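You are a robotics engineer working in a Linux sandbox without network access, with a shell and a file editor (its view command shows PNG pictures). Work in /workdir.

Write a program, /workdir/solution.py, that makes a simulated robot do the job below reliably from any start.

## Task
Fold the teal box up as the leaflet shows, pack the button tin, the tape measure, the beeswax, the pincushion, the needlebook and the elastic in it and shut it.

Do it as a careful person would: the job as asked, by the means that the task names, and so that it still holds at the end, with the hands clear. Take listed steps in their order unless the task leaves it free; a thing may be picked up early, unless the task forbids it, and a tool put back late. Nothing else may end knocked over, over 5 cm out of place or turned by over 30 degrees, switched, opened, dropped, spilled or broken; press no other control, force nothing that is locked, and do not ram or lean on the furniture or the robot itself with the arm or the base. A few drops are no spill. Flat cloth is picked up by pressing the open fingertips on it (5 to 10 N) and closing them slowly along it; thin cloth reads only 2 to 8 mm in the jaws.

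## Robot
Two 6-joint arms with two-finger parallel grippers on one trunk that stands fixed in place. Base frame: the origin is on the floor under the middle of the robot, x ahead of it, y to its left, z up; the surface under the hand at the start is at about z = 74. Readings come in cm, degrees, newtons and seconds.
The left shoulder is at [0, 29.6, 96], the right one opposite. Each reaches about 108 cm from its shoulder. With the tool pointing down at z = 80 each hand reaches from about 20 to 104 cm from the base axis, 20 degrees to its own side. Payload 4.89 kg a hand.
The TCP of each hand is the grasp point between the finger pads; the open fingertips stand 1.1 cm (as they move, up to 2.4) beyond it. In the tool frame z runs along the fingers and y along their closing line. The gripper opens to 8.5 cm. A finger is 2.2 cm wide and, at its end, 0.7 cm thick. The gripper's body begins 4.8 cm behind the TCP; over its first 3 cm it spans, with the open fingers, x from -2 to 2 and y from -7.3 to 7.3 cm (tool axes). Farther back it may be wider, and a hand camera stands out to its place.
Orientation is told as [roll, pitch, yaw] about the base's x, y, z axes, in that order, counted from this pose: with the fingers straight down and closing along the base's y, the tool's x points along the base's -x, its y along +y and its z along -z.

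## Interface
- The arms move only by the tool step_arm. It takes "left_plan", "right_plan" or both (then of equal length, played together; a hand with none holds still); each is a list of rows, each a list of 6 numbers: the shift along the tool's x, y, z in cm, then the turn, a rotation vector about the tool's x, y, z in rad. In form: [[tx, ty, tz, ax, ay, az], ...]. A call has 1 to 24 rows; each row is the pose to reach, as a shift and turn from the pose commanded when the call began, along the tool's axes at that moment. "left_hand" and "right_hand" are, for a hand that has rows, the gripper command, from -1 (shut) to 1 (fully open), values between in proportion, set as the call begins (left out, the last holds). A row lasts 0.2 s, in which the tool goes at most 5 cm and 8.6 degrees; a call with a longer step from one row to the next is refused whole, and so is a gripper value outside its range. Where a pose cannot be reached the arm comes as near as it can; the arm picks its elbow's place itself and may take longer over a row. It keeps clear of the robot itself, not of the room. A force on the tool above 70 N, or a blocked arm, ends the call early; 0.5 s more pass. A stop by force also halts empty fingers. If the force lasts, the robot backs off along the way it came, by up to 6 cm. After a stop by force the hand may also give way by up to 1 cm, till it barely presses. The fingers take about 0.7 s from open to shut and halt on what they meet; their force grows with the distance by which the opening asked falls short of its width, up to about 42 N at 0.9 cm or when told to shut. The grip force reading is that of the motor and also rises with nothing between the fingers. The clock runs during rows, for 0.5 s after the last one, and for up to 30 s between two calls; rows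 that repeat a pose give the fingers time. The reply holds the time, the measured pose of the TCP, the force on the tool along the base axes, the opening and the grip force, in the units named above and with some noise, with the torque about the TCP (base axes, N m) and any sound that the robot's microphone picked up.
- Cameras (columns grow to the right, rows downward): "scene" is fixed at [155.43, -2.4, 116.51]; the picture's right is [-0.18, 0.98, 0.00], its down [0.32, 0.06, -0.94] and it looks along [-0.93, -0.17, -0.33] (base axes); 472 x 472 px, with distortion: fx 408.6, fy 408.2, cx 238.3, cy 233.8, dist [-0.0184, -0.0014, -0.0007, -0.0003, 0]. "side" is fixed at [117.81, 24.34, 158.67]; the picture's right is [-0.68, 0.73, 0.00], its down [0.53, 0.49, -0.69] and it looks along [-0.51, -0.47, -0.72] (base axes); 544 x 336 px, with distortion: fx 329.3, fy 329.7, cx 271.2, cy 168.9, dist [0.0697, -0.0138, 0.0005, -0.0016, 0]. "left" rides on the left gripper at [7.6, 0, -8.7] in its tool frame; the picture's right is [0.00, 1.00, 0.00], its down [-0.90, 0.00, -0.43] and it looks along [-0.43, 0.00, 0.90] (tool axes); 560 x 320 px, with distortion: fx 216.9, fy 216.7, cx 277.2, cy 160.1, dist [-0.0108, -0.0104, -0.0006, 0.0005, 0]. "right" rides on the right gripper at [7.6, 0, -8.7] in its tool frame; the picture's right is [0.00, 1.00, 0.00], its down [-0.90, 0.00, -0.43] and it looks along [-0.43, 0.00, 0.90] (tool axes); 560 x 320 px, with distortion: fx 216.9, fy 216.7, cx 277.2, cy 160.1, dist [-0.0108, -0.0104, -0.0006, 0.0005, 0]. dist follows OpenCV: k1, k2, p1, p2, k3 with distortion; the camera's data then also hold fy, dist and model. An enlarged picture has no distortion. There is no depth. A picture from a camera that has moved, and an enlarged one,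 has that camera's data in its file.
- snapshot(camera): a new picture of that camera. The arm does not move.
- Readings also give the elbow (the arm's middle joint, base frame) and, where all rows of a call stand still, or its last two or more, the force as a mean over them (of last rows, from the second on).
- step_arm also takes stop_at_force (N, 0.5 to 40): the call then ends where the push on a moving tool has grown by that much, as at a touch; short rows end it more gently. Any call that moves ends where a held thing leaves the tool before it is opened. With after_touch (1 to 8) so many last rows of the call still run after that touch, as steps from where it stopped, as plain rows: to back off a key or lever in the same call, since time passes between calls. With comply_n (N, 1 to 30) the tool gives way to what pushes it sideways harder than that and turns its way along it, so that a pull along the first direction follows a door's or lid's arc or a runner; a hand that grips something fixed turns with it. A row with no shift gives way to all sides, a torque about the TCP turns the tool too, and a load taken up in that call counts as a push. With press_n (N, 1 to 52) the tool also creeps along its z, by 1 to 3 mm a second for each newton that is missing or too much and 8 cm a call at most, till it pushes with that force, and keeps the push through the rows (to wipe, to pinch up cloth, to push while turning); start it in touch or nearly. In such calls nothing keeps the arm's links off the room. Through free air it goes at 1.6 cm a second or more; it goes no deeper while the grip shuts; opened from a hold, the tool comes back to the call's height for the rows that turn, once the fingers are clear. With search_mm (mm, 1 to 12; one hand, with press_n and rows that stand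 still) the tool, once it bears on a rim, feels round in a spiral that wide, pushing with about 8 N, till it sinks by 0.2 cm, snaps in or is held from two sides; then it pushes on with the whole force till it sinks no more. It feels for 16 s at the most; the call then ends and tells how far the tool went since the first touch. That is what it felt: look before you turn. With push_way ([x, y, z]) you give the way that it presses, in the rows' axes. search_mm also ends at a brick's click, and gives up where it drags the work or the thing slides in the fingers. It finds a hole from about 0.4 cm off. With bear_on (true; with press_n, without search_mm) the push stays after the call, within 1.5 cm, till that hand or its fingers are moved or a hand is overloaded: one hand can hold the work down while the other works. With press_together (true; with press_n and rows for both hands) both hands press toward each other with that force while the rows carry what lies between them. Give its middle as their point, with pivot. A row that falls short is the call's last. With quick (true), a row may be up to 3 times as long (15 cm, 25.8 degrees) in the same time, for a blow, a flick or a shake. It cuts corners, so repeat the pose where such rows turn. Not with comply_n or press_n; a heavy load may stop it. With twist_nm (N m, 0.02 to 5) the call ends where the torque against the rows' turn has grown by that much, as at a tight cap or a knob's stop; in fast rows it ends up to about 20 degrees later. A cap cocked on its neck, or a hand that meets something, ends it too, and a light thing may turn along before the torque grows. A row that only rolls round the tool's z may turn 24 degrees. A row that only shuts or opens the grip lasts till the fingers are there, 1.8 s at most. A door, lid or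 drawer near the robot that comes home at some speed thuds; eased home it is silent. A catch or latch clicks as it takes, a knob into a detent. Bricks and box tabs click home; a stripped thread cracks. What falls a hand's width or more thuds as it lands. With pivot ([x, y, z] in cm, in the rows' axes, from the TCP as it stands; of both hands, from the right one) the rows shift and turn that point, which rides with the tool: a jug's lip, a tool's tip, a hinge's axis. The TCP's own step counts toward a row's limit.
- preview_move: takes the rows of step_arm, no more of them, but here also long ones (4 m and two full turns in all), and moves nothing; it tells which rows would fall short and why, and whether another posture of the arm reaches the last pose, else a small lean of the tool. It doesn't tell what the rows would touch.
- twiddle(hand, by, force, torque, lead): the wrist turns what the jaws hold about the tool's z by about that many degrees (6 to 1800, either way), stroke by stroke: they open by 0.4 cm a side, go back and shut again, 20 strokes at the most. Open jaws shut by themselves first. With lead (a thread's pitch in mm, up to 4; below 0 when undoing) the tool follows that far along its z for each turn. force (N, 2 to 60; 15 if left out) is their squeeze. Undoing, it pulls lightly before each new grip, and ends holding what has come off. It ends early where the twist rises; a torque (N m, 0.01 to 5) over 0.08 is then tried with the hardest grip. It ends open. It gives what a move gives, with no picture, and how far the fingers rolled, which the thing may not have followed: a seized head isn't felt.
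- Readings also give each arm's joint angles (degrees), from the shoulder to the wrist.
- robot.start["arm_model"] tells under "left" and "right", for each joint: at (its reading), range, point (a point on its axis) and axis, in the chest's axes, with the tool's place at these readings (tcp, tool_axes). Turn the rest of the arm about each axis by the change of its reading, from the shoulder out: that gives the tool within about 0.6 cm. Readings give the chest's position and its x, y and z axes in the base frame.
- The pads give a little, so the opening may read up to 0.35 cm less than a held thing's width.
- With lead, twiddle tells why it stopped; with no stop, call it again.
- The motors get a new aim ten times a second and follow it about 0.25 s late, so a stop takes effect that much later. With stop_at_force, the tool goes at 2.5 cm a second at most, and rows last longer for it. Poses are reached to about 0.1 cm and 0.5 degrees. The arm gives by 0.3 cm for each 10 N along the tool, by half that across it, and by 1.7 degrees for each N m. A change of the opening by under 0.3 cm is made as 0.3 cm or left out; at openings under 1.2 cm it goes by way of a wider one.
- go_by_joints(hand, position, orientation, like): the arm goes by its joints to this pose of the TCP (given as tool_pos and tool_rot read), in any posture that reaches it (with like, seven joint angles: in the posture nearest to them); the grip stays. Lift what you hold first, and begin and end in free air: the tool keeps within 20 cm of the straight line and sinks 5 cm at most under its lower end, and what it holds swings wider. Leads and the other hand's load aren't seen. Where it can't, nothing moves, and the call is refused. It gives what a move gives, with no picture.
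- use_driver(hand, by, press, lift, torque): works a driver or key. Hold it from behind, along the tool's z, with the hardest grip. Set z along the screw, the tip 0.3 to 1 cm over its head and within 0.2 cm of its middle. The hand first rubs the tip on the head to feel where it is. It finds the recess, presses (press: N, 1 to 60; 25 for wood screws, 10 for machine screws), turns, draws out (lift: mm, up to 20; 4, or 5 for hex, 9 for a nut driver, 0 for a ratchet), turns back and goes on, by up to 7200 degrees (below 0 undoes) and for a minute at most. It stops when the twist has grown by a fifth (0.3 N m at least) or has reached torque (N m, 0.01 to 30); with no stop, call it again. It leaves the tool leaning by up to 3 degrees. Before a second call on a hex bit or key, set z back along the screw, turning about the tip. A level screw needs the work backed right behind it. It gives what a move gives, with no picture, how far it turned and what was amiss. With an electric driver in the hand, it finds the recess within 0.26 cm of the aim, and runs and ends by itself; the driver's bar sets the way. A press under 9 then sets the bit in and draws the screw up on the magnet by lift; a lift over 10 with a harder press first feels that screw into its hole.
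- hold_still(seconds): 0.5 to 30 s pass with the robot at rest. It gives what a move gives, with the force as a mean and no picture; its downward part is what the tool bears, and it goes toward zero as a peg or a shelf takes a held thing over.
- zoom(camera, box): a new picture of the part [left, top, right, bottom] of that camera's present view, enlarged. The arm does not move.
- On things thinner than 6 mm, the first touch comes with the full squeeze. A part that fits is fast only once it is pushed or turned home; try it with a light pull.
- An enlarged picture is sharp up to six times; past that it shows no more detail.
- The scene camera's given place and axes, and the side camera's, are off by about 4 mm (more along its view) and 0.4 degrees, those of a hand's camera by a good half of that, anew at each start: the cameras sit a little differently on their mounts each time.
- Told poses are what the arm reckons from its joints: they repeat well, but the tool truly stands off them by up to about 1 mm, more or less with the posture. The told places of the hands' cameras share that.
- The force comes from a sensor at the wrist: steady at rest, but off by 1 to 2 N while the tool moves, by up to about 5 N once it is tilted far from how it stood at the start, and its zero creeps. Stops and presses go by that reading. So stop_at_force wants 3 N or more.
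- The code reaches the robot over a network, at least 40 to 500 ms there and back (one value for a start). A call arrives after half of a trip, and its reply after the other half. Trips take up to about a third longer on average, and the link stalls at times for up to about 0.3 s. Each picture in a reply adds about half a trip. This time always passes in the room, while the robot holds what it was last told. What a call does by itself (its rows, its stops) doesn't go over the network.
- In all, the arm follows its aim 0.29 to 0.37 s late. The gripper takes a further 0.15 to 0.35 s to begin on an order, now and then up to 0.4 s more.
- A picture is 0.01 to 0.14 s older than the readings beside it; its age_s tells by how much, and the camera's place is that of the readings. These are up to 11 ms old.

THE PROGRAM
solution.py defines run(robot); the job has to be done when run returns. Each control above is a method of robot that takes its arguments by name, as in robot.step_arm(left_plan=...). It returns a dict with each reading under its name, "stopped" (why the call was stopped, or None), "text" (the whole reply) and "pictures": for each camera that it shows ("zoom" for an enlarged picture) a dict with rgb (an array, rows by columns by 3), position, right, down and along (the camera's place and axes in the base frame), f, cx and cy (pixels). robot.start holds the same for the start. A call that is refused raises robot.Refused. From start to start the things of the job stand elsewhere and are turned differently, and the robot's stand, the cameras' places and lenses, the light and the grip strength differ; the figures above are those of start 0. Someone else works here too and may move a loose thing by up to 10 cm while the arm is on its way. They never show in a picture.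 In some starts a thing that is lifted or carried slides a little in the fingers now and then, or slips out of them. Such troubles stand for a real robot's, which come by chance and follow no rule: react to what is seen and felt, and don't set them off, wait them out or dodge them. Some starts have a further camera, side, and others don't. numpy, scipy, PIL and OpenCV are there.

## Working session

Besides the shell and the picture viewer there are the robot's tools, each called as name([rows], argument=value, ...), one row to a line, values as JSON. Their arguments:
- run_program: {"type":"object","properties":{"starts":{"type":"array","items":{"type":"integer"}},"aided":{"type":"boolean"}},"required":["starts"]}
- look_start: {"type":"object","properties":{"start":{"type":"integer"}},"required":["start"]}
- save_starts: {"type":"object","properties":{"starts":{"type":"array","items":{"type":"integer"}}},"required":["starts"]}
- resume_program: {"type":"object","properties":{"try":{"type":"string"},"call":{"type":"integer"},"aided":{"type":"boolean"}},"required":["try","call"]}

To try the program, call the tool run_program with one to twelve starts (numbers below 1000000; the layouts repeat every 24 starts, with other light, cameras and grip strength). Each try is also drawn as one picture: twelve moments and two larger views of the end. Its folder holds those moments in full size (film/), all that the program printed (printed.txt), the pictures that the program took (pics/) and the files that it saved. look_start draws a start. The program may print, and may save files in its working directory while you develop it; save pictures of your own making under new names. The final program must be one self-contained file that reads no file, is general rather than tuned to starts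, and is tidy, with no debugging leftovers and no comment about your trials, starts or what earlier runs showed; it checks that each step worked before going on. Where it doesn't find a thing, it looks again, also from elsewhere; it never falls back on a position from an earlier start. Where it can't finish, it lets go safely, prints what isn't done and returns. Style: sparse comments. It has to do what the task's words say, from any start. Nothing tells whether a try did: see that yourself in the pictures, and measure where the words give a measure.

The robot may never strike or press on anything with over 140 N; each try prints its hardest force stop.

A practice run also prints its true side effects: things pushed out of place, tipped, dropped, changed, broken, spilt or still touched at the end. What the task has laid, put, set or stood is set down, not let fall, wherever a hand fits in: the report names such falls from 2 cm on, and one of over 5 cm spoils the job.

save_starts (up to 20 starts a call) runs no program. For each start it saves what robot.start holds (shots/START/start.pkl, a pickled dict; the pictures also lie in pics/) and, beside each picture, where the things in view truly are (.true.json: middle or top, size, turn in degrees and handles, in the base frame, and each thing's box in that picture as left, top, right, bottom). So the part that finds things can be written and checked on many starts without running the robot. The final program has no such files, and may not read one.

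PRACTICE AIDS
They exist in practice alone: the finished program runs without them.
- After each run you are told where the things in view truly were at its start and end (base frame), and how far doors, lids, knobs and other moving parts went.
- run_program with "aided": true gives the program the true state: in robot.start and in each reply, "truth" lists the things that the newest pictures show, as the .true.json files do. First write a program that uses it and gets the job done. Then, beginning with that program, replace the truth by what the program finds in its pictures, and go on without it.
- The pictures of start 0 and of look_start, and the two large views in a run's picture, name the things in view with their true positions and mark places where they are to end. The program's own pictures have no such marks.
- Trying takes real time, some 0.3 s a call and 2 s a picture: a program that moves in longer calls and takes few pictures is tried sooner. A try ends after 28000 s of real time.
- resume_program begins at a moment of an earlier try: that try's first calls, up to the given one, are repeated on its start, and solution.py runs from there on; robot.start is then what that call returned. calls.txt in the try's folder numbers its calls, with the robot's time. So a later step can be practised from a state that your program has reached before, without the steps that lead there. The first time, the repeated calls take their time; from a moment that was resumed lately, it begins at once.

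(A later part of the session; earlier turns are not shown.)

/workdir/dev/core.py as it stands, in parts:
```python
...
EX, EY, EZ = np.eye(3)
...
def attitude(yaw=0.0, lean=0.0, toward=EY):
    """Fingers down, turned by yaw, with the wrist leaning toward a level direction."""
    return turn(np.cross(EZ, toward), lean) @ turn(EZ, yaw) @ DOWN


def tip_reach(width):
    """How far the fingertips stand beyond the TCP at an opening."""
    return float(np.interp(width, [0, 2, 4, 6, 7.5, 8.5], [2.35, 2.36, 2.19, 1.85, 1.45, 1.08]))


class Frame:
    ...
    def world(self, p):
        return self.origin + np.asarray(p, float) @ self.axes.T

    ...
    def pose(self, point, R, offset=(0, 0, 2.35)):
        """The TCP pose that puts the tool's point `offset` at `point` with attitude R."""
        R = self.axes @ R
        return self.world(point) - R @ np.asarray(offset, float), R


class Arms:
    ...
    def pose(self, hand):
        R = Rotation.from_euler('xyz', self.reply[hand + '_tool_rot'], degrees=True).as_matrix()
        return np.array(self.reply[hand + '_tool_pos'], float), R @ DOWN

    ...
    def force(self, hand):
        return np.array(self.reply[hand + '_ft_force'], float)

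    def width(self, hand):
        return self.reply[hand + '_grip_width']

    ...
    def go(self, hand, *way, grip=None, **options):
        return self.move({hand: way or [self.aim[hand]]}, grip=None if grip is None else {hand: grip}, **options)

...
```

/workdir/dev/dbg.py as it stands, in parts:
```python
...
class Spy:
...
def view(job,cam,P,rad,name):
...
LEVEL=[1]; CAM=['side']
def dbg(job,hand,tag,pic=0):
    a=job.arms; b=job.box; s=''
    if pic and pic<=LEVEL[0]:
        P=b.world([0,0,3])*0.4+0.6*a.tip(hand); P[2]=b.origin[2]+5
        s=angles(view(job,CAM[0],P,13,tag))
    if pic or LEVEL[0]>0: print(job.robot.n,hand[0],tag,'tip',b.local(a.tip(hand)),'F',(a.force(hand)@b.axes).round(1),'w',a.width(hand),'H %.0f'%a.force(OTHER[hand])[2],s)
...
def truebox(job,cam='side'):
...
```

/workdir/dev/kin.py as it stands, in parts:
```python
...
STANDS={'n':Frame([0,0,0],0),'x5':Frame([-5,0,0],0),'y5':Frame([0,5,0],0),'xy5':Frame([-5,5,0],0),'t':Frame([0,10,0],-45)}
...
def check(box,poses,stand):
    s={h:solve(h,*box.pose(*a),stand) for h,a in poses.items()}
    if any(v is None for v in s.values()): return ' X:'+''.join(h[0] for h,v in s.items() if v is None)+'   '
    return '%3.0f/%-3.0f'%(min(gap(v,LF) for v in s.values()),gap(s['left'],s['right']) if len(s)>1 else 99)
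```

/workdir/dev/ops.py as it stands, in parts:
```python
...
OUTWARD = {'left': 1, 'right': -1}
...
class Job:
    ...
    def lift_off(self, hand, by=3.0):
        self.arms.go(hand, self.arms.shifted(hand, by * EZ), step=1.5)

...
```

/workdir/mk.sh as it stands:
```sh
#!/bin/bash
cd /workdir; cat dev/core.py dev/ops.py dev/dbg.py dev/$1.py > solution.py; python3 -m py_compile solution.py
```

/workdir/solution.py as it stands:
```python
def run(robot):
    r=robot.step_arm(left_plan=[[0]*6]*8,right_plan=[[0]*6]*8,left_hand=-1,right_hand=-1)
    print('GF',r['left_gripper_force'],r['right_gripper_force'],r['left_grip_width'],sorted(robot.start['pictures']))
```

run_program(starts=[0,14,3,7,17,21], aided=true)

```text
start 0: the program ran to its end; ended at 3 s after 1 calls; force stops 0; side effects: none; picture: runs/031_start0/film.png
truly, at the start (base frame, cm): teal box middle [63.5, -22.9, 74.4], turned 101.0 degrees; button tin middle [102.0, -31.0, 75.9], turned 180.0 degrees; teal box inside top [63.3, -22.9, 74.5], turned 101.0 degrees; tape measure middle [93.0, -22.0, 75.8], turned 180.0 degrees; beeswax middle [102.0, -13.0, 75.8], turned 180.0 degrees; pincushion middle [93.0, -31.0, 75.9], turned 180.0 degrees; needlebook middle [102.0, -22.1, 75.8], turned -176.0 degrees; elastic middle [93.0, -13.0, 75.8], turned 177.0 degrees; helicopter leaflet middle [48.0, -48.9, 87.3], turned 0.0 degrees; lower rotor middle [62.5, -62.3, 74.7], turned 0.0 degrees; teal box left back ear middle [54.7, -37.1, 74.4], turned to 0.0 degrees (shut 90.0, open 0.0); helicopter frame middle [56.5, -68.5, 75.8], turned 0.0 degrees; teal box left lid wing middle [43.5, -38.2, 74.4], turned to 0.0 degrees (shut 90.0, open 0.0); teal box left side middle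 [65.8, -35.0, 74.4], turned to 0.0 degrees (shut 90.0, open 0.0); teal box right back ear middle [50.1, -13.0, 74.3], turned to 0.0 degrees (shut 90.0, open 0.0)
truly, at the end (base frame, cm): teal box middle [63.5, -22.9, 74.4], turned 101.0 degrees; button tin middle [102.0, -31.0, 75.9], turned 180.0 degrees; teal box inside top [63.3, -22.9, 74.5], turned 101.0 degrees; tape measure middle [93.0, -22.0, 75.8], turned 180.0 degrees; beeswax middle [102.0, -13.0, 75.8], turned 180.0 degrees; pincushion middle [93.0, -31.0, 75.9], turned 180.0 degrees; needlebook middle [102.0, -22.1, 75.8], turned -176.0 degrees; elastic middle [93.0, -13.0, 75.8], turned 177.0 degrees; helicopter leaflet middle [48.0, -48.9, 87.3], turned 0.0 degrees; lower rotor middle [62.5, -62.3, 74.7], turned 0.0 degrees; teal box left back ear middle [54.7, -37.1, 74.4], turned to 0.0 degrees (shut 90.0, open 0.0); helicopter frame middle [56.5, -68.5, 75.8], turned 0.0 degrees; teal box left lid wing middle [43.5, -38.2, 74.4], turned to 0.0 degrees (shut 90.0, open 0.0); teal box left side middle [65.8, -35.0, 74.4], turned to 0.0 degrees (shut 90.0, open 0.0); teal box right back ear middle [50.1, -13.0, 74.3], turned to 0.0 degrees (shut 90.0, open 0.0)
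truly, parts that move: teal box left back ear turns from 90 (shut) to 0 (open) degrees: 0 at the start, 0 to 0 on the way, 0 at the end; teal box left lid wing turns from 90 (shut) to 0 (open) degrees: 0 at the start, 0 to 0 on the way, 0 at the end; teal box left side turns from 90 (shut) to 0 (open) degrees: 0 at the start, 0 to 0 on the way, 0 at the end; teal box right back ear turns from 90 (shut) to 0 (open) degrees: 0 at the start, 0 to 0 on the way, 0 at the end
GF 33.6 34.2 0.0 ['left', 'right', 'scene', 'side']

start 14: the program ran to its end; ended at 4 s after 1 calls; force stops 0; side effects: none; picture: runs/031_start14/film.png
truly, at the start (base frame, cm): teal box middle [64.0, -13.4, 74.3], turned 78.0 degrees; button tin middle [102.0, -31.0, 75.9], turned -180.0 degrees; teal box inside top [63.9, -13.4, 74.4], turned 78.0 degrees; tape measure middle [93.0, -22.0, 75.8], turned -180.0 degrees; beeswax middle [102.0, -13.0, 75.8], turned -180.0 degrees; pincushion middle [93.0, -31.0, 75.9], turned -180.0 degrees; needlebook middle [102.0, -22.0, 75.8], turned -176.0 degrees; elastic middle [93.0, -13.0, 75.8], turned 177.0 degrees; helicopter leaflet middle [48.0, -48.9, 87.3], turned 0.0 degrees; lower rotor middle [62.5, -62.3, 74.7], turned 0.0 degrees; teal box right back ear middle [55.5, 0.9, 74.3], turned to 0.0 degrees (shut 90.0, open 0.0); helicopter frame middle [56.5, -68.5, 75.8], turned 0.0 degrees; teal box left side middle [61.5, -25.5, 74.3], turned to 0.0 degrees (shut 90.0, open 0.0); teal box right lid wing middle [44.4, 2.2, 74.3], turned to 0.0 degrees (shut 90.0, open 0.0); teal box right side middle [66.6, -1.4, 74.3], turned to 0.0 degrees (shut 90.0, open 0.0); teal box left back ear middle [50.5, -23.1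, 74.3], turned to 0.0 degrees (shut 90.0, open 0.0)
truly, at the end (base frame, cm): teal box middle [64.0, -13.4, 74.3], turned 78.0 degrees; button tin middle [102.0, -31.0, 75.9], turned -180.0 degrees; teal box inside top [63.9, -13.4, 74.4], turned 78.0 degrees; tape measure middle [93.0, -22.0, 75.8], turned -180.0 degrees; beeswax middle [102.0, -13.0, 75.8], turned -180.0 degrees; pincushion middle [93.0, -31.0, 75.9], turned -180.0 degrees; needlebook middle [102.0, -22.0, 75.8], turned -176.0 degrees; elastic middle [93.0, -13.0, 75.8], turned 177.0 degrees; helicopter leaflet middle [48.0, -48.9, 87.3], turned 0.0 degrees; lower rotor middle [62.5, -62.3, 74.7], turned 0.0 degrees; teal box right back ear middle [55.5, 0.9, 74.3], turned to 0.0 degrees (shut 90.0, open 0.0); helicopter frame middle [56.5, -68.5, 75.8], turned 0.0 degrees; teal box left side middle [61.5, -25.5, 74.3], turned to 0.0 degrees (shut 90.0, open 0.0); teal box right lid wing middle [44.4, 2.2, 74.3], turned to 0.0 degrees (shut 90.0, open 0.0); teal box right side middle [66.6, -1.4, 74.3], turned to 0.0 degrees (shut 90.0, open 0.0); teal box left back ear middle [50.5, -23.1, 74.3], turned to 0.0 degrees (shut 90.0, open 0.0)
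truly, parts that move: teal box right back ear turns from 90 (shut) to 0 (open) degrees: 0 at the start, 0 to 0 on the way, 0 at the end; teal box left side turns from 90 (shut) to 0 (open) degrees: 0 at the start, 0 to 0 on the way, 0 at the end; teal box right lid wing turns from 90 (shut) to 0 (open) degrees: 0 at the start, 0 to 0 on the way, 0 at the end; teal box right side turns from 90 (shut) to 0 (open) degrees: 0 at the start, 0 to 0 on the way, 0 at the end; teal box left back ear turns from 90 (shut) to 0 (open) degrees: 0 at the start, 0 to 0 on the way, 0 at the end
GF 16.8 17.3 0.0 ['left', 'right', 'scene', 'side']

start 3: the program ran to its end; ended at 3 s after 1 calls; force stops 0; side effects: none; picture: runs/031_start3/film.png
truly, at the start (base frame, cm): teal box middle [58.4, -15.7, 74.3], turned 116.0 degrees; button tin middle [102.0, -31.0, 75.9], turned 180.0 degrees; teal box inside top [58.2, -15.7, 74.4], turned 116.0 degrees; tape measure middle [93.0, -22.0, 75.8], turned 180.0 degrees; beeswax middle [102.0, -13.0, 75.8], turned 180.0 degrees; pincushion middle [93.0, -31.0, 75.9], turned 180.0 degrees; needlebook middle [102.0, -22.1, 75.8], turned -176.0 degrees; elastic middle [93.0, -13.0, 75.8], turned 177.0 degrees; helicopter leaflet middle [48.0, -48.9, 87.3], turned 0.0 degrees; teal box left lid wing middle [43.2, -35.7, 74.4], turned to 0.1 degrees (shut 90.0, open 0.0); teal box left back ear middle [53.7, -31.7, 74.3], turned to 0.0 degrees (shut 90.0, open 0.0); teal box lid middle [38.5, -25.4, 74.4], turned to 0.2 degrees (shut 90.0, open 0.0); teal box lid flap middle [29.3, -30.0, 74.5], turned to -0.0 degrees (shut 90.0, open 0.0); teal box back wall middle [48.2, -20.7, 74.3], turned to 0.3 degrees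 (shut 90.0, open 0.0); teal box left side middle [63.8, -26.7, 74.3], turned to -0.0 degrees (shut 90.0, open 0.0); teal box right side middle [52.9, -4.6, 74.3], turned to 0.0 degrees (shut 90.0, open 0.0)
truly, at the end (base frame, cm): teal box middle [58.4, -15.7, 74.3], turned 116.0 degrees; button tin middle [102.0, -31.0, 75.9], turned 180.0 degrees; teal box inside top [58.2, -15.7, 74.4], turned 116.0 degrees; tape measure middle [93.0, -22.0, 75.8], turned 180.0 degrees; beeswax middle [102.0, -13.0, 75.8], turned 180.0 degrees; pincushion middle [93.0, -31.0, 75.9], turned 180.0 degrees; needlebook middle [102.0, -22.1, 75.8], turned -176.0 degrees; elastic middle [93.0, -13.0, 75.8], turned 177.0 degrees; helicopter leaflet middle [48.0, -48.9, 87.3], turned 0.0 degrees; teal box left lid wing middle [43.2, -35.7, 74.4], turned to 0.1 degrees (shut 90.0, open 0.0); teal box left back ear middle [53.7, -31.7, 74.3], turned to 0.0 degrees (shut 90.0, open 0.0); teal box lid middle [38.5, -25.4, 74.4], turned to 0.2 degrees (shut 90.0, open 0.0); teal box lid flap middle [29.3, -30.0, 74.5], turned to -0.0 degrees (shut 90.0, open 0.0); teal box back wall middle [48.2, -20.7, 74.3], turned to 0.3 degrees (shut 90.0, open 0.0); teal box left side middle [63.8, -26.7, 74.3], turned to -0.0 degrees (shut 90.0, open 0.0); teal box right lid wing middle [33.3, -15.5, 74.4], turned to 0.0 degrees (shut 90.0, open 0.0)
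truly, parts that move: teal box left lid wing turns from 90 (shut) to 0 (open) degrees: 0.1 at the start, 0.1 to 0.1 on the way, 0.1 at the end; teal box left back ear turns from 90 (shut) to 0 (open) degrees: 0 at the start, 0 to 0 on the way, 0 at the end; teal box lid turns from 90 (shut) to 0 (open) degrees: 0.2 at the start, 0.2 to 0.2 on the way, 0.2 at the end; teal box lid flap turns from 90 (shut) to 0 (open) degrees: -0 at the start, -0 to -0 on the way, -0 at the end; teal box back wall turns from 90 (shut) to 0 (open) degrees: 0.3 at the start, 0.3 to 0.3 on the way, 0.3 at the end; teal box left side turns from 90 (shut) to 0 (open) degrees: -0 at the start, -0 to -0 on the way, -0 at the end; teal box right side turns from 90 (shut) to 0 (open) degrees: 0 at the start, 0 to 0 on the way, 0 at the end; teal box right lid wing turns from 90 (shut) to 0 (open) degrees: 0 at the start, 0 to 0 on the way, 0 at the end
GF 28.4 31.4 0.0 ['left', 'right', 'scene', 'side']

start 7: the program ran to its end; ended at 3 s after 1 calls; force stops 0; side effects: none; picture: runs/031_start7/film.png
truly, at the start (base frame, cm): teal box middle [62.5, -12.2, 74.3], turned 126.0 degrees; button tin middle [102.0, -31.0, 75.9], turned -180.0 degrees; teal box inside top [62.4, -12.3, 74.4], turned 126.0 degrees; tape measure middle [93.0, -22.0, 75.8], turned -180.0 degrees; beeswax middle [102.0, -13.0, 75.8], turned -180.0 degrees; pincushion middle [93.0, -31.0, 75.9], turned -180.0 degrees; needlebook middle [102.0, -22.0, 75.8], turned -176.0 degrees; elastic middle [93.0, -13.0, 75.8], turned 177.0 degrees; helicopter leaflet middle [48.0, -48.9, 87.3], turned 0.0 degrees; box leaflet middle [92.9, -47.8, 87.3], turned -177.0 degrees; teal box left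 back ear middle [60.6, -28.8, 74.3], turned to 0.0 degrees (shut 90.0, open 0.0); teal box left lid wing middle [50.9, -34.5, 74.4], turned to 0.0 degrees (shut 90.0, open 0.0); lower rotor middle [62.5, -62.3, 74.7], turned 0.0 degrees; teal box left side middle [69.7, -22.2, 74.3], turned to -0.0 degrees (shut 90.0, open 0.0); teal box right front ear middle [64.4, 4.4, 74.3], turned to 0.0 degrees (shut 90.0, open 0.0); teal box right side middle [55.3, -2.2, 74.3], turned to 0.0 degrees (shut 90.0, open 0.0)
truly, at the end (base frame, cm): teal box middle [62.5, -12.2, 74.3], turned 126.0 degrees; button tin middle [102.0, -31.0, 75.9], turned -180.0 degrees; teal box inside top [62.4, -12.3, 74.4], turned 126.0 degrees; tape measure middle [93.0, -22.0, 75.8], turned -180.0 degrees; beeswax middle [102.0, -13.0, 75.8], turned -180.0 degrees; pincushion middle [93.0, -31.0, 75.9], turned -180.0 degrees; needlebook middle [102.0, -22.0, 75.8], turned -176.0 degrees; elastic middle [93.0, -13.0, 75.8], turned 177.0 degrees; helicopter leaflet middle [48.0, -48.9, 87.3], turned 0.0 degrees; box leaflet middle [92.9, -47.8, 87.3], turned -177.0 degrees; teal box left back ear middle [60.6, -28.8, 74.3], turned to 0.0 degrees (shut 90.0, open 0.0); teal box left lid wing middle [50.9, -34.5, 74.4], turned to 0.0 degrees (shut 90.0, open 0.0); lower rotor middle [62.5, -62.3, 74.7], turned 0.0 degrees; teal box left side middle [69.7, -22.2, 74.3], turned to -0.0 degrees (shut 90.0, open 0.0); teal box right front ear middle [64.4, 4.4, 74.3], turned to 0.0 degrees (shut 90.0, open 0.0); teal box right side middle [55.3, -2.2, 74.3], turned to 0.0 degrees (shut 90.0, open 0.0)
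truly, parts that move: teal box left back ear turns from 90 (shut) to 0 (open) degrees: 0 at the start, 0 to 0 on the way, 0 at the end; teal box left lid wing turns from 90 (shut) to 0 (open) degrees: 0 at the start, 0 to 0 on the way, 0 at the end; teal box left side turns from 90 (shut) to 0 (open) degrees: -0 at the start, -0 to -0 on the way, -0 at the end; teal box right front ear turns from 90 (shut) to 0 (open) degrees: 0 at the start, 0 to 0 on the way, 0 at the end; teal box right side turns from 90 (shut) to 0 (open) degrees: 0 at the start, 0 to 0 on the way, 0 at the end
GF 25.1 25.4 0.0 ['left', 'right', 'scene', 'side']

start 17: the program ran to its end; ended at 3 s after 1 calls; force stops 0; side effects: none; picture: runs/031_start17/film.png
truly, at the start (base frame, cm): teal box middle [60.7, 26.5, 74.3], turned 103.0 degrees; button tin middle [101.1, 43.2, 75.9], turned -135.0 degrees; teal box inside top [60.5, 26.5, 74.4], turned 103.0 degrees; tape measure middle [88.4, 43.2, 75.8], turned -135.0 degrees; beeswax middle [88.4, 55.9, 75.8], turned -135.0 degrees; pincushion middle [94.7, 36.8, 75.9], turned -135.0 degrees; needlebook middle [94.8, 49.5, 75.8], turned -131.0 degrees; elastic middle [82.0, 49.5, 75.8], turned -138.0 degrees; teal box left lid wing middle [41.4, 10.4, 74.3], turned to 0.0 degrees (shut 90.0, open 0.0); teal box left back ear middle [52.6, 12.0, 74.3], turned to 0.0 degrees (shut 90.0, open 0.0); teal box right side middle [57.9, 38.5, 74.3], turned to 0.0 degrees (shut 90.0, open 0.0); teal box right back ear middle [46.9, 35.9, 74.3], turned to 0.0 degrees (shut 90.0, open 0.0); teal box lid middle [39.2, 21.5, 74.3], turned to -0.0 degrees (shut 90.0, open 0.0); teal box back wall middle [49.7, 23.9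, 74.3], turned to -0.0 degrees (shut 90.0, open 0.0); teal box right front ear middle [68.8, 41.1, 74.3], turned to -0.0 degrees (shut 90.0, open 0.0); teal box left side middle [63.5, 14.6, 74.3], turned to -0.0 degrees (shut 90.0, open 0.0)
truly, at the end (base frame, cm): teal box middle [60.7, 26.5, 74.3], turned 103.0 degrees; button tin middle [101.1, 43.2, 75.9], turned -135.0 degrees; teal box inside top [60.5, 26.5, 74.4], turned 103.0 degrees; tape measure middle [88.4, 43.2, 75.8], turned -135.0 degrees; beeswax middle [88.4, 55.9, 75.8], turned -135.0 degrees; pincushion middle [94.7, 36.8, 75.9], turned -135.0 degrees; needlebook middle [94.8, 49.5, 75.8], turned -131.0 degrees; elastic middle [82.0, 49.5, 75.8], turned -138.0 degrees; teal box left lid wing middle [41.4, 10.4, 74.3], turned to 0.0 degrees (shut 90.0, open 0.0); teal box left back ear middle [52.6, 12.0, 74.3], turned to 0.0 degrees (shut 90.0, open 0.0); teal box right side middle [57.9, 38.5, 74.3], turned to 0.0 degrees (shut 90.0, open 0.0); teal box right back ear middle [46.9, 35.9, 74.3], turned to 0.0 degrees (shut 90.0, open 0.0); teal box lid middle [39.2, 21.5, 74.3], turned to -0.0 degrees (shut 90.0, open 0.0); teal box back wall middle [49.7, 23.9, 74.3], turned to -0.0 degrees (shut 90.0, open 0.0); teal box right front ear middle [68.8, 41.1, 74.3], turned to -0.0 degrees (shut 90.0, open 0.0); teal box left side middle [63.5, 14.6, 74.3], turned to -0.0 degrees (shut 90.0, open 0.0)
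truly, parts that move: teal box left lid wing turns from 90 (shut) to 0 (open) degrees: 0 at the start, 0 to 0 on the way, 0 at the end; teal box left back ear turns from 90 (shut) to 0 (open) degrees: 0 at the start, 0 to 0 on the way, 0 at the end; teal box right side turns from 90 (shut) to 0 (open) degrees: 0 at the start, 0 to 0 on the way, 0 at the end; teal box right back ear turns from 90 (shut) to 0 (open) degrees: 0 at the start, 0 to 0 on the way, 0 at the end; teal box lid turns from 90 (shut) to 0 (open) degrees: -0 at the start, -0 to -0 on the way, -0 at the end; teal box back wall turns from 90 (shut) to 0 (open) degrees: -0 at the start, -0 to -0 on the way, -0 at the end; teal box right front ear turns from 90 (shut) to 0 (open) degrees: -0 at the start, -0 to -0 on the way, -0 at the end; teal box left side turns from 90 (shut) to 0 (open) degrees: -0 at the start, -0 to -0 on the way, -0 at the end
GF 25.0 25.8 0.0 ['left', 'right', 'scene', 'side']

start 21: the program ran to its end; ended at 3 s after 1 calls; force stops 0; side effects: none; picture: runs/031_start21/film.png
truly, at the start (base frame, cm): teal box middle [64.3, -21.3, 74.3], turned 108.0 degrees; button tin middle [102.0, -31.0, 75.9], turned -180.0 degrees; teal box inside top [64.1, -21.3, 74.5], turned 108.0 degrees; tape measure middle [93.0, -22.0, 75.8], turned -180.0 degrees; beeswax middle [102.0, -13.0, 75.8], turned -180.0 degrees; pincushion middle [93.0, -31.0, 75.9], turned -180.0 degrees; needlebook middle [102.0, -22.0, 75.8], turned -176.0 degrees; elastic middle [93.0, -13.0, 75.8], turned 177.0 degrees; helicopter leaflet middle [48.0, -48.9, 87.3], turned 0.0 degrees; teal box right side middle [60.4, -9.6, 74.3], turned to 0.1 degrees (shut 90.0, open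 0.0); teal box left lid wing middle [46.5, -39.1, 74.4], turned to 0.0 degrees (shut 90.0, open 0.0); teal box right front ear middle [71.1, -6.1, 74.3], turned to 0.1 degrees (shut 90.0, open 0.0); teal box right back ear middle [49.7, -13.2, 74.3], turned to 0.0 degrees (shut 90.0, open 0.0); teal box left back ear middle [57.5, -36.5, 74.4], turned to 0.0 degrees (shut 90.0, open 0.0); teal box lid middle [43.3, -28.3, 74.4], turned to 0.0 degrees (shut 90.0, open 0.0); teal box back wall middle [53.6, -24.9, 74.4], turned to 0.0 degrees (shut 90.0, open 0.0)
truly, at the end (base frame, cm): teal box middle [64.3, -21.3, 74.3], turned 108.0 degrees; button tin middle [102.0, -31.0, 75.9], turned -180.0 degrees; teal box inside top [64.1, -21.3, 74.5], turned 108.0 degrees; tape measure middle [93.0, -22.0, 75.8], turned -180.0 degrees; beeswax middle [102.0, -13.0, 75.8], turned -180.0 degrees; pincushion middle [93.0, -31.0, 75.9], turned -180.0 degrees; needlebook middle [102.0, -22.0, 75.8], turned -176.0 degrees; elastic middle [93.0, -13.0, 75.8], turned 177.0 degrees; helicopter leaflet middle [48.0, -48.9, 87.3], turned 0.0 degrees; teal box right side middle [60.4, -9.6, 74.3], turned to 0.1 degrees (shut 90.0, open 0.0); teal box left lid wing middle [46.5, -39.1, 74.4], turned to 0.0 degrees (shut 90.0, open 0.0); teal box right front ear middle [71.1, -6.1, 74.3], turned to 0.1 degrees (shut 90.0, open 0.0); teal box right back ear middle [49.7, -13.2, 74.3], turned to 0.0 degrees (shut 90.0, open 0.0); teal box left back ear middle [57.5, -36.5, 74.4], turned to 0.0 degrees (shut 90.0, open 0.0); teal box lid middle [43.3, -28.3, 74.4], turned to 0.0 degrees (shut 90.0, open 0.0); teal box back wall middle [53.6, -24.9, 74.4], turned to 0.0 degrees (shut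 90.0, open 0.0)
truly, parts that move: teal box right side turns from 90 (shut) to 0 (open) degrees: 0.1 at the start, 0.1 to 0.1 on the way, 0.1 at the end; teal box left lid wing turns from 90 (shut) to 0 (open) degrees: 0 at the start, 0 to 0 on the way, 0 at the end; teal box right front ear turns from 90 (shut) to 0 (open) degrees: 0.1 at the start, 0.1 to 0.1 on the way, 0.1 at the end; teal box right back ear turns from 90 (shut) to 0 (open) degrees: 0 at the start, 0 to 0 on the way, 0 at the end; teal box left back ear turns from 90 (shut) to 0 (open) degrees: 0 at the start, 0 to 0 on the way, 0 at the end; teal box lid turns from 90 (shut) to 0 (open) degrees: 0 at the start, 0 to 0 on the way, 0 at the end; teal box back wall turns from 90 (shut) to 0 (open) degrees: 0 at the start, 0 to 0 on the way, 0 at the end
GF 19.4 12.4 0.0 ['left', 'right', 'scene', 'side']
```

```bash
cd /workdir
cat > dev/x3.py <<'E'
def run(robot):
    job=Job(Spy(robot,106)); arms=job.arms; LEVEL[0]=1
    job.box=box=Frame([58.03,-6.96,74.07],-1.0); hand='right'
    yaw = -90 * OUTWARD[hand]
    outward = attitude(yaw).T @ EX
    def at(x, z, width, lean=0.0):
        return box.pose([x, 0, z], attitude(yaw, lean, EX), outward * width / 2 + [0, 0, tip_reach(width)])
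    def d(t): dbg(job,hand,t+' gf %.0f L%s'%(arms.reply[hand+'_gripper_force'],arms.force('left')),1)
    R=attitude(-90,22,EY)
    arms.go('left', press_n=45, push_way=(-R[2]).tolist(), bear_on=True)
    arms.go(hand, at(8.85,0.9,2.8), step=0.4)
    arms.go(hand, at(8.85,0.9,2.5), grip=0, rest=3); d('shut')
    for x,z,l in ((9.2,1.1,3),(9.5,1.3,6),(9.9,1.5,9),(10.2,1.7,12),(10.5,1.9,12)):
        arms.go(hand, at(x,z,2.0,l), step=0.2, swing=1.5, rest=4); d('%.1f'%x)
        if arms.width(hand)<1.3: break
    arms.go(hand, at(9.1,1.2,1.0,0), step=0.3, rest=3); d('back')
    arms.go(hand, grip=3.5, rest=3); d('open')
    job.lift_off(hand,7); truebox(job)
    view(job,'side',box.world([5,0,3]),10,'end')
E
./mk.sh x3
```

```text
(no output)
```

resume_program(try="runs/027_start14", call=106, aided=true)

```text
start 14: the program ran to its end; ended at 225 s after 22 calls; force stops 0; side effects: kit box is still touched; picture: runs/032_start14/film.png
truly, at the start (base frame, cm): teal box middle [64.0, -13.4, 74.3], turned 78.0 degrees; button tin middle [102.0, -31.0, 75.9], turned -180.0 degrees; teal box inside top [63.9, -13.4, 74.4], turned 78.0 degrees; tape measure middle [93.0, -22.0, 75.8], turned -180.0 degrees; beeswax middle [102.0, -13.0, 75.8], turned -180.0 degrees; pincushion middle [93.0, -31.0, 75.9], turned -180.0 degrees; needlebook middle [102.0, -22.0, 75.8], turned -176.0 degrees; elastic middle [93.0, -13.0, 75.8], turned 177.0 degrees; helicopter leaflet middle [48.0, -48.9, 87.3], turned 0.0 degrees; lower rotor middle [62.5, -62.3, 74.7], turned 0.0 degrees; teal box right back ear middle [55.5, 0.9, 74.3], turned to 0.0 degrees (shut 90.0, open 0.0); helicopter frame middle [56.5, -68.5, 75.8], turned 0.0 degrees; teal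 box left side middle [61.5, -25.5, 74.3], turned to 0.0 degrees (shut 90.0, open 0.0); teal box right lid wing middle [44.4, 2.2, 74.3], turned to 0.0 degrees (shut 90.0, open 0.0); teal box right side middle [66.6, -1.4, 74.3], turned to 0.0 degrees (shut 90.0, open 0.0); teal box left back ear middle [50.5, -23.1, 74.3], turned to 0.0 degrees (shut 90.0, open 0.0)
truly, at the end (base frame, cm): teal box middle [58.7, -7.0, 74.3], turned 90.0 degrees; button tin middle [102.0, -31.0, 75.9], turned -180.0 degrees; teal box inside top [58.5, -7.0, 74.4], turned 90.0 degrees; tape measure middle [93.0, -22.0, 75.8], turned -180.0 degrees; beeswax middle [102.0, -13.0, 75.8], turned -180.0 degrees; pincushion middle [93.0, -31.0, 75.9], turned -180.0 degrees; needlebook middle [102.0, -22.0, 75.8], turned -176.0 degrees; elastic middle [93.0, -13.0, 75.8], turned 177.0 degrees; teal box wall top middle [67.1, -6.9, 79.7], turned to 70.5 degrees (shut 90.0, open 0.0); teal box right back ear middle [50.4, -0.3, 76.9], turned to 90.4 degrees (shut 90.0, open 0.0); teal box right side middle [58.6, 2.7, 76.9], turned to 90.8 degrees (shut 90.0, open 0.0); teal box inner wall middle [66.5, -6.9, 77.2], turned to 104.2 degrees (shut 90.0, open 0.0); teal box front wall middle [67.4, -6.9, 76.9], turned to 89.5 degrees (shut 90.0, open 0.0); teal box back wall middle [47.4, -7.0, 74.3], turned to 0.0 degrees (shut 90.0, open 0.0); teal box left back ear middle [50.5, -13.7, 76.9], turned to 92.1 degrees (shut 90.0, open 0.0); teal box left side middle [58.7, -16.6, 76.9], turned to 90.1 degrees (shut 90.0, open 0.0)
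truly, parts that move: teal box right back ear turns from 90 (shut) to 0 (open) degrees: 0 at the start, 0 to 90.4 on the way, 90.4 at the end; teal box left side turns from 90 (shut) to 0 (open) degrees: 0 at the start, 0 to 90.2 on the way, 90.1 at the end; teal box right lid wing turns from 90 (shut) to 0 (open) degrees: 0 at the start, 0 to 0 on the way, 0 at the end; teal box right side turns from 90 (shut) to 0 (open) degrees: 0 at the start, 0 to 91.4 on the way, 90.8 at the end; teal box left back ear turns from 90 (shut) to 0 (open) degrees: 0 at the start, 0 to 92.1 on the way, 92.1 at the end; teal box wall top turns from 90 (shut) to 0 (open) degrees: 98 at the start, 70.5 to 98 on the way, 70.5 at the end; teal box inner wall turns from 90 (shut) to 0 (open) degrees: 53.2 at the start, 53.2 to 104.4 on the way, 104.2 at the end; teal box front wall turns from 90 (shut) to 0 (open) degrees: 88.7 at the start, 88.7 to 89.5 on the way, 89.5 at the end
111 r shut gf 21 L[-6.3  2.5 45.6] tip [7.56 0.   0.87] F [-1.1 -1.1  1.3] w 2.57 H 46 N=90 P=91 NB=92 PB=90 FW=89 WT=96 IW=64
113 r 9.2 gf 21 L[-4.4  2.2 44.8] tip [7.69 0.02 0.95] F [-11.7  -0.4   0.5] w 2.48 H 45 N=90 P=91 NB=92 PB=90 FW=89 WT=95 IW=66
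115 r 9.5 gf 20 L[-0.4  1.2 44.4] tip [7.89 0.11 1.03] F [-13.1   1.   -3.1] w 2.41 H 44 N=90 P=91 NB=92 PB=90 FW=89 WT=93 IW=68
117 r 9.9 gf 21 L[ 2.1 -0.3 43.4] tip [8.27 0.12 1.17] F [-13.5   1.4  -5.4] w 1.91 H 43 N=90 P=91 NB=92 PB=90 FW=89 WT=80 IW=87
119 r 10.2 gf 21 L[ 3.6 -0.3 44.9] tip [8.51 0.17 1.2 ] F [-17.5   2.2  -8.8] w 1.75 H 45 N=90 P=91 NB=92 PB=90 FW=89 WT=76 IW=95
121 r 10.5 gf 21 L[ 7.7 -0.7 43.6] tip [8.69 0.2  1.27] F [-20.3   2.8 -12.7] w 1.72 H 44 N=90 P=91 NB=92 PB=90 FW=89 WT=75 IW=95
123 r back gf 20 L[ 7.1 -0.9 44. ] tip [8.75 0.16 1.38] F [4.2 2.9 2.6] w 1.58 H 44 N=90 P=91 NB=92 PB=90 FW=89 WT=74 IW=98
125 r open gf 0 L[ 6.3 -0.5 44. ] tip [8.74 0.16 1.42] F [-0.3 -0.5  0.3] w 3.56 H 44 N=90 P=91 NB=92 PB=90 FW=90 WT=70 IW=104
127 BOX [58.66 -6.96] 0.3 tilt 0 N=90 P=91 NB=92 PB=90 FW=90 WT=70 IW=104
```

```bash
cd /workdir
cat > dev/x3.py <<'E'
def run(robot):
    job=Job(Spy(robot,125)); arms=job.arms; LEVEL[0]=1
    job.box=box=Frame([58.66,-6.96,74.07],0.3); hand='right'
    yaw = -90 * OUTWARD[hand]
    outward = attitude(yaw).T @ EX
    def at(x, z, width, lean=0.0):
        return box.pose([x, 0, z], attitude(yaw, lean, EX), outward * width / 2 + [0, 0, tip_reach(width)])
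    def d(t): dbg(job,hand,t+' gf %.0f L%s'%(arms.reply[hand+'_gripper_force'],arms.force('left')),1)
    arms.go(hand, at(8.85,0.9,1.2), grip=0, rest=6); d('shut')
    arms.go(hand, at(9.0,0.9,1.0), rest=6); d('out')
    arms.go(hand, at(8.85,0.5,1.0), rest=6); d('down')
    arms.go(hand, grip=3.5, rest=3); d('open')
    job.lift_off(hand,7); truebox(job)
    view(job,'side',box.world([5,0,3]),10,'end')
E
./mk.sh x3
```

```text
(no output)
```

resume_program(try="runs/032_start14", call=125, aided=true)

```text
start 14: the program ran to its end; ended at 235 s after 12 calls; force stops 0; side effects: kit box is still touched; picture: runs/033_start14/film.png
truly, at the start (base frame, cm): teal box middle [64.0, -13.4, 74.3], turned 78.0 degrees; button tin middle [102.0, -31.0, 75.9], turned -180.0 degrees; teal box inside top [63.9, -13.4, 74.4], turned 78.0 degrees; tape measure middle [93.0, -22.0, 75.8], turned -180.0 degrees; beeswax middle [102.0, -13.0, 75.8], turned -180.0 degrees; pincushion middle [93.0, -31.0, 75.9], turned -180.0 degrees; needlebook middle [102.0, -22.0, 75.8], turned -176.0 degrees; elastic middle [93.0, -13.0, 75.8], turned 177.0 degrees; helicopter leaflet middle [48.0, -48.9, 87.3], turned 0.0 degrees; lower rotor middle [62.5, -62.3, 74.7], turned 0.0 degrees; teal box right back ear middle [55.5, 0.9, 74.3], turned to 0.0 degrees (shut 90.0, open 0.0); helicopter frame middle [56.5, -68.5, 75.8], turned 0.0 degrees; teal box left side middle [61.5, -25.5, 74.3], turned to 0.0 degrees (shut 90.0, open 0.0); teal box right lid wing middle [44.4, 2.2, 74.3], turned to 0.0 degrees (shut 90.0, open 0.0); teal box right side middle [66.6, -1.4, 74.3], turned to 0.0 degrees (shut 90.0, open 0.0); teal box left back ear middle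 [50.5, -23.1, 74.3], turned to 0.0 degrees (shut 90.0, open 0.0)
truly, at the end (base frame, cm): teal box middle [58.6, -7.0, 74.3], turned 90.0 degrees; button tin middle [102.0, -31.0, 75.9], turned -180.0 degrees; teal box inside top [58.4, -7.0, 74.4], turned 90.0 degrees; tape measure middle [93.0, -22.0, 75.8], turned -180.0 degrees; beeswax middle [102.0, -13.0, 75.8], turned -180.0 degrees; pincushion middle [93.0, -31.0, 75.9], turned -180.0 degrees; needlebook middle [102.0, -22.0, 75.8], turned -176.0 degrees; elastic middle [93.0, -13.0, 75.8], turned 177.0 degrees; teal box wall top middle [66.9, -6.9, 79.6], turned to 82.5 degrees (shut 90.0, open 0.0); teal box right back ear middle [50.3, -0.2, 77.0], turned to 90.4 degrees (shut 90.0, open 0.0); teal box right side middle [58.6, 2.8, 76.9], turned to 88.8 degrees (shut 90.0, open 0.0); teal box inner wall middle [66.6, -6.9, 77.1], turned to 96.6 degrees (shut 90.0, open 0.0); teal box front wall middle [67.3, -6.9, 76.9], turned to 89.5 degrees (shut 90.0, open 0.0); teal box left front ear middle [66.9, -13.7, 77.0], turned to 89.6 degrees (shut 90.0, open 0.0); teal box right front ear middle [66.9, -0.2, 77.0], turned to 89.6 degrees (shut 90.0, open 0.0); teal box back wall middle [47.3, -7.0, 74.3], turned to 0.0 degrees (shut 90.0, open 0.0)
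truly, parts that move: teal box right back ear turns from 90 (shut) to 0 (open) degrees: 0 at the start, 0 to 90.4 on the way, 90.4 at the end; teal box left side turns from 90 (shut) to 0 (open) degrees: 0 at the start, 0 to 90.2 on the way, 88.8 at the end; teal box right lid wing turns from 90 (shut) to 0 (open) degrees: 0 at the start, 0 to 0 on the way, 0 at the end; teal box right side turns from 90 (shut) to 0 (open) degrees: 0 at the start, 0 to 91.4 on the way, 88.8 at the end; teal box left back ear turns from 90 (shut) to 0 (open) degrees: 0 at the start, 0 to 92.1 on the way, 92.1 at the end; teal box wall top turns from 90 (shut) to 0 (open) degrees: 98 at the start, 70.5 to 98 on the way, 82.5 at the end; teal box inner wall turns from 90 (shut) to 0 (open) degrees: 53.2 at the start, 53.2 to 108 on the way, 96.6 at the end; teal box front wall turns from 90 (shut) to 0 (open) degrees: 88.7 at the start, 88.7 to 90.3 on the way, 89.5 at the end
128 r shut gf 21 L[ 5.1 -0.1 45.2] tip [ 8.31 -0.23  0.74] F [ 6.3 -0.3  1.4] w 0.96 H 45 N=89 P=88 NB=92 PB=90 FW=90 WT=72 IW=108
130 r out gf 21 L[ 5.1  0.  44.4] tip [ 8.31 -0.23  0.73] F [-2.1 -2.5  4. ] w 0.92 H 44 N=89 P=88 NB=92 PB=90 FW=90 WT=74 IW=106
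132 r down gf 20 L[ 5.2  0.  44.4] tip [ 8.29 -0.23  0.7 ] F [ 0.2 -2.5  9.5] w 0.92 H 44 N=89 P=89 NB=92 PB=90 FW=90 WT=76 IW=104
 ! 133 ['heard: click, click']
134 r open gf 0 L[ 4.5  0.1 45.1] tip [ 8.32 -0.23  0.72] F [-0.8 -0.8  0.3] w 3.53 H 45 N=89 P=89 NB=92 PB=90 FW=90 WT=82 IW=97
136 BOX [58.6  -6.96] 0.1 tilt 0 N=89 P=89 NB=92 PB=90 FW=90 WT=82 IW=97
```

```bash
cd /workdir
cat dev/kin.py; cat dev/k1.py; cat dev/tl.py
```

```text
# dev-only arm kinematics and clearance
import pickle,numpy as np,sys
from scipy.spatial.transform import Rotation as Ro
exec(open('/workdir/dev/core.py').read())
S=pickle.load(open('/workdir/shots/14/start.pkl','rb')); J=[0,1,3,4,5,6]
def fk(h,q):
    m=S['arm_model'][h]; R=np.eye(3); t=np.zeros(3); pts=[];ax=[]
    for k,j in enumerate(J):
        p=R@np.array(m['point'][j])+t; a=R@np.array(m['axis'][j]); a/=np.linalg.norm(a); pts.append(p); ax.append(a)
        Q=turn(a,q[k]-m['at'][j]); R=Q@R; t=Q@(t-p)+p
    o=np.array([0,0,96.])
    return R@np.array(m['tcp'])+t+o,R@np.array(m['tool_axes']).T,np.array(pts)+o,np.array(ax)
def ik(h,p,R,q=None):
    m=S['arm_model'][h]
    if q is None: q=np.array([m['at'][j] for j in J])
    q=q.copy(); lo,hi=np.array([m['range'][j] for j in J]).T
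    for i in range(200):
        c,C,pts,ax=fk(h,q); e=np.r_[p-c,30*Ro.from_matrix(R@C.T).as_rotvec()]
        n=np.linalg.norm(e)
        if n<0.02: return q
        if n>8: e*=8/n
        Jm=np.c_[np.cross(ax,c-pts),30*ax].T
        q=np.clip(q+np.degrees(np.linalg.solve(Jm.T@Jm+0.5*np.eye(6),Jm.T@e)),lo,hi)
    return None
def spheres(h,q):
    c,C,pts,ax=fk(h,q); el,w1,w2=pts[2],pts[3],pts[4]; wc=c-24.2*C[:,2]; out=[]
    def seg(a,b,r):
        for t in np.linspace(0,1,max(2,int(np.linalg.norm(b-a)/2))): out.append(np.r_[a+(b-a)*t,r])
    lat=(w2-w1)/np.linalg.norm(w2-w1); d=(wc-w2)/np.linalg.norm(wc-w2)
    seg(el,w1,4.2); seg(w1-1.5*lat,w2,4.2); seg(w2-1.5*d,wc,4.2); seg(wc-1.5*C[:,2],c-9*C[:,2],4.0)
    seg(c-9.6*C[:,2]+7.3*C[:,0],c-9.6*C[:,2]-3.4*C[:,0],2.4); seg(c-6*C[:,2]+5*C[:,1],c-6*C[:,2]-5*C[:,1],2.3); seg(c-6*C[:,2],c+1*C[:,2],1.5)
    return np.array(out)
def gap(A,B): return (np.linalg.norm(A[:,None,:3]-B[None,:,:3],axis=2)-A[:,None,3]-B[None,:,3]).min()
def leaflet():
    P=[[x,-39.3+(-45+39.3)*t,74+26.5*t,0] for x in np.arange(27,69.1,2) for t in np.linspace(0,1,14)]
    P+=[[x,-38-14*t,74+25*t,0] for x in np.arange(70,112.1,2) for t in np.linspace(0,1,14)]
    return np.array(P)
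LF=leaflet()
# table frame -> base frame for three stands
STANDS={'n':Frame([0,0,0],0),'x5':Frame([-5,0,0],0),'y5':Frame([0,5,0],0),'xy5':Frame([-5,5,0],0),'t':Frame([0,10,0],-45)}
def solve(h,p,R,stand):
    f=STANDS[stand]; q=ik(h,f.local(p),f.axes.T@R)
    if q is None: return None
    s=spheres(h,q); s[:,:3]=f.world(s[:,:3]); return s
def check(box,poses,stand):
    s={h:solve(h,*box.pose(*a),stand) for h,a in poses.items()}
    if any(v is None for v in s.values()): return ' X:'+''.join(h[0] for h,v in s.items() if v is None)+'   '
    return '%3.0f/%-3.0f'%(min(gap(v,LF) for v in s.values()),gap(s['left'],s['right']) if len(s)>1 else 99)
exec(open('/workdir/dev/kin.py').read())
HL=attitude(-90,28,EY); HR=attitude(90,28,-EY); V=attitude(0)
HR2=attitude(90,15,-EY)
ops={
'P side':{'left':([0,16,0],V),'right':([0,-3,.3],HR)},
'P side end':{'left':([0,6,3],V),'right':([0,-3,.3],HR)},
'P side end2':{'left':([0,6,3],V),'right':([0,-6,.3],HR2)},
'N side':{'right':([0,-16.6,0],V),'left':([0,3,.3],HL)},
'N side end':{'right':([0,-6,3],V),'left':([0,3,.3],HL)},
'NF ear':{'right':([12.5,-16.7,2.3],V),'left':([0,3,.3],HL)},
'NB ear':{'right':([-12.5,-16.7,2.3],V),'left':([0,3,.3],HL)},
'front L':{'left':([24,0,0],attitude(-90)),'right':([-2,-4,.3],HR)},
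'front Lend':{'left':([6,0,4],attitude(-90)),'right':([-2,-4,.3],HR)},
'front R':{'right':([24,0,0],attitude(90)),'left':([-2,4,.3],HL)},
'N wing':{'right':([-22,-15,0],V),'left':([-22,3,.3],HL)},
'P wing end':{'left':([-22,6,1],V),'right':([-22,-3,.3],HR)},
'flap L':{'left':([-36.5,0,0],attitude(-90)),'right':([-22,-3,.3],HR)},
'flap R':{'right':([-36.5,0,0],attitude(90)),'left':([-22,3,.3],HL)},
}
for bx in [(60,-6.5,0),(58,-9,0),(56,-9,0),(54,-6.5,0)]:
    box=Frame([bx[0],bx[1],74.07],bx[2]); print(bx,list(STANDS))
    for n,p in ops.items(): print('  %-12s'%n,'  '.join(check(box,p,s) for s in STANDS))
import json,numpy as np,cv2,glob,pickle
def load(f):
    c=json.load(open(f[:-4]+'.json')); c['rgb']=cv2.imread(f)[:,:,::-1].copy(); return c
def project(c,P):
    P=np.asarray(P,float); d=P-np.array(c['position'])
    z=d@np.array(c['along']); x=d@np.array(c['right'])/z; y=d@np.array(c['down'])/z
    if c.get('dist') is not None:
        k1,k2,p1,p2,k3=c['dist']; r2=x*x+y*y; g=1+k1*r2+k2*r2*r2+k3*r2**3
        x,y=x*g+2*p1*x*y+p2*(r2+2*x*x),y*g+p1*(r2+2*y*y)+2*p2*x*y
    return np.stack([c['f']*x+c['cx'],c.get('fy',c['f'])*y+c['cy']],-1)
def ortho(c,ctr,yaw,xr,yr,z,s):
    X,Y=np.meshgrid(np.arange(xr[0],xr[1],1/s),np.arange(yr[1],yr[0],-1/s))
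    a=np.radians(yaw)
    P=np.stack([ctr[0]+X*np.cos(a)-Y*np.sin(a),ctr[1]+X*np.sin(a)+Y*np.cos(a),X*0+z],-1)
    uv=project(c,P).astype(np.float32)
    return cv2.remap(c['rgb'],uv[...,0],uv[...,1],cv2.INTER_CUBIC)
def mont(ims,n,out,w=None):
    ims=[i if w is None else cv2.resize(i,(w,int(i.shape[0]*w/i.shape[1])),interpolation=cv2.INTER_AREA) for i in ims]
    H=max(i.shape[0] for i in ims); W=max(i.shape[1] for i in ims)
    M=np.zeros((H*((len(ims)+n-1)//n),W*n,3),np.uint8)
    for k,i in enumerate(ims): M[k//n*H:k//n*H+i.shape[0],k%n*W:k%n*W+i.shape[1]]=i
    cv2.imwrite(out,M)
```

```bash
cd /workdir && cat > dev/k2.py <<'E'
exec(open('/workdir/dev/kin.py').read())
HL=attitude(-90,22,EY); HR=attitude(90,22,-EY); V=attitude(0)
D=np.array([1,1,0])/2**.5; D2=np.array([1,-1,0])/2**.5
ops={
'N wing':{'right':([-23,-15,0],V),'left':([-23,3.5,.3],HL)},
'N wing end':{'right':([-23,-5.5,1],attitude(0,15,-EY)),'left':([-23,3.5,.3],HL)},
'P wing':{'left':([-23,15,0],V),'right':([-23,-3.5,.3],HR)},
'P wing end':{'left':([-23,5.5,1],attitude(0,15,EY)),'right':([-23,-3.5,.3],HR)},
'flap L':{'left':([-36.5,0,0],attitude(-90)),'right':([-19,-3.5,.3],HR)},
'flap Lend':{'left':([-30,0,3],attitude(-90)),'right':([-19,-3.5,.3],HR)},
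'flap R':{'right':([-36.5,0,0],attitude(90)),'left':([-19,3.5,.3],HL)},
'flap Rend':{'right':([-30,0,3],attitude(90)),'left':([-19,3.5,.3],HL)},
'lid0 R':{'right':([-9,0,19],attitude(90)),'left':([8.4,9.3,5.6],attitude(-90,30,EY))},
'lid70 R':{'right':([6,-2,10],attitude(90,30,EX)),'left':([8.4,9.3,5.6],attitude(-90,30,EY))},
'lid70 L':{'left':([6,2,10],attitude(-90,30,EX)),'right':([8.4,-9.3,5.6],attitude(90,30,-EY))},
}
for bx in [(58,-7,0),(62,-7,0),(66,-7,0),(54,-7,0)]:
    box=Frame([bx[0],bx[1],74.07],bx[2]); print(bx,list(STANDS))
    for n,p in ops.items(): print('  %-12s'%n,'  '.join(check(box,p,s) for s in STANDS))
E
python3 dev/k2.py
```

```text
(58, -7, 0) ['n', 'x5', 'y5', 'xy5', 't']
  N wing         3/11     3/11     4/11     4/11     7/11 
  N wing end     5/3      5/3      6/3      6/3      9/3  
  P wing         3/11     4/11     5/11     5/11     8/11 
  P wing end     3/3      4/3      5/3      5/3      8/3  
  flap L         4/5      4/5      5/5      5/5      7/5  
  flap Lend      4/3      4/3      5/3      5/3      7/3  
  flap R        16/5     16/5     16/5     17/5     23/5  
  flap Rend     17/3     17/3     17/3     17/3     20/3  
  lid0 R        24/15    24/15    24/15    24/15    26/15 
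  lid70 R       19/7     19/7     19/7     19/7     X:r   
  lid70 L       -1/7     -1/7     -1/7     X:l       1/7  
(62, -7, 0) ['n', 'x5', 'y5', 'xy5', 't']
  N wing         3/11     3/11     4/11     4/11     6/11 
  N wing end     5/3      5/3      6/3      6/3      9/3  
  P wing         4/11     4/11     5/11     5/11     7/11 
  P wing end     4/3      4/3      5/3      5/3      7/3  
  flap L         4/5      4/5      5/5      5/5      7/5  
  flap Lend      4/3      4/3      5/3      5/3      7/3  
  flap R        16/5     16/5     16/5     16/5     21/5  
  flap Rend     17/3     17/3     17/3     17/3     20/3  
  lid0 R        24/15    24/15    24/15    25/15    26/15 
  lid70 R       19/7     15/7     20/7     19/7     X:r   
  lid70 L       -1/7     X:l      X:l      X:l      X:r   
(66, -7, 0) ['n', 'x5', 'y5', 'xy5', 't']
  N wing         3/11     3/11     4/11     4/11     6/11 
  N wing end     5/3      5/3      6/3      6/3      8/3  
  P wing         4/11     4/11     5/11     5/11     7/11 
  P wing end     4/3      4/3      5/3      5/3      7/3  
  flap L         4/5      4/5      5/5      5/5      7/5  
  flap Lend      4/3      4/3      5/3      5/3      7/3  
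  flap R        16/5     16/5     16/5     16/5     19/5  
  flap Rend     17/3     17/3     17/3     17/3     19/3  
  lid0 R        24/15    24/15    25/15    25/15    26/15 
  lid70 R       16/7     X:r      20/7     14/7     X:r   
  lid70 L       X:l      X:l      X:l      X:l      X:r   
(54, -7, 0) ['n', 'x5', 'y5', 'xy5', 't']
  N wing         3/11     3/11     5/11     5/11    10/11 
  N wing end     4/3      5/3      6/3      7/3     11/3  
  P wing         3/11     4/11     5/11     6/11    10/11 
  P wing end     3/3      4/3      5/3      6/3     10/3  
  flap L         3/5      4/5      5/5      5/5      8/5  
  flap Lend      3/3      4/3      5/3      5/3      8/3  
  flap R        17/5     17/5     17/5     18/5     25/5  
  flap Rend     17/3     17/3     17/3     17/3     22/3  
  lid0 R        24/15    24/15    24/15    24/15    26/15 
  lid70 R       19/7     19/7     19/7     19/7     X:r   
  lid70 L       -1/7     -1/7     -1/7     -1/7      1/7  
```

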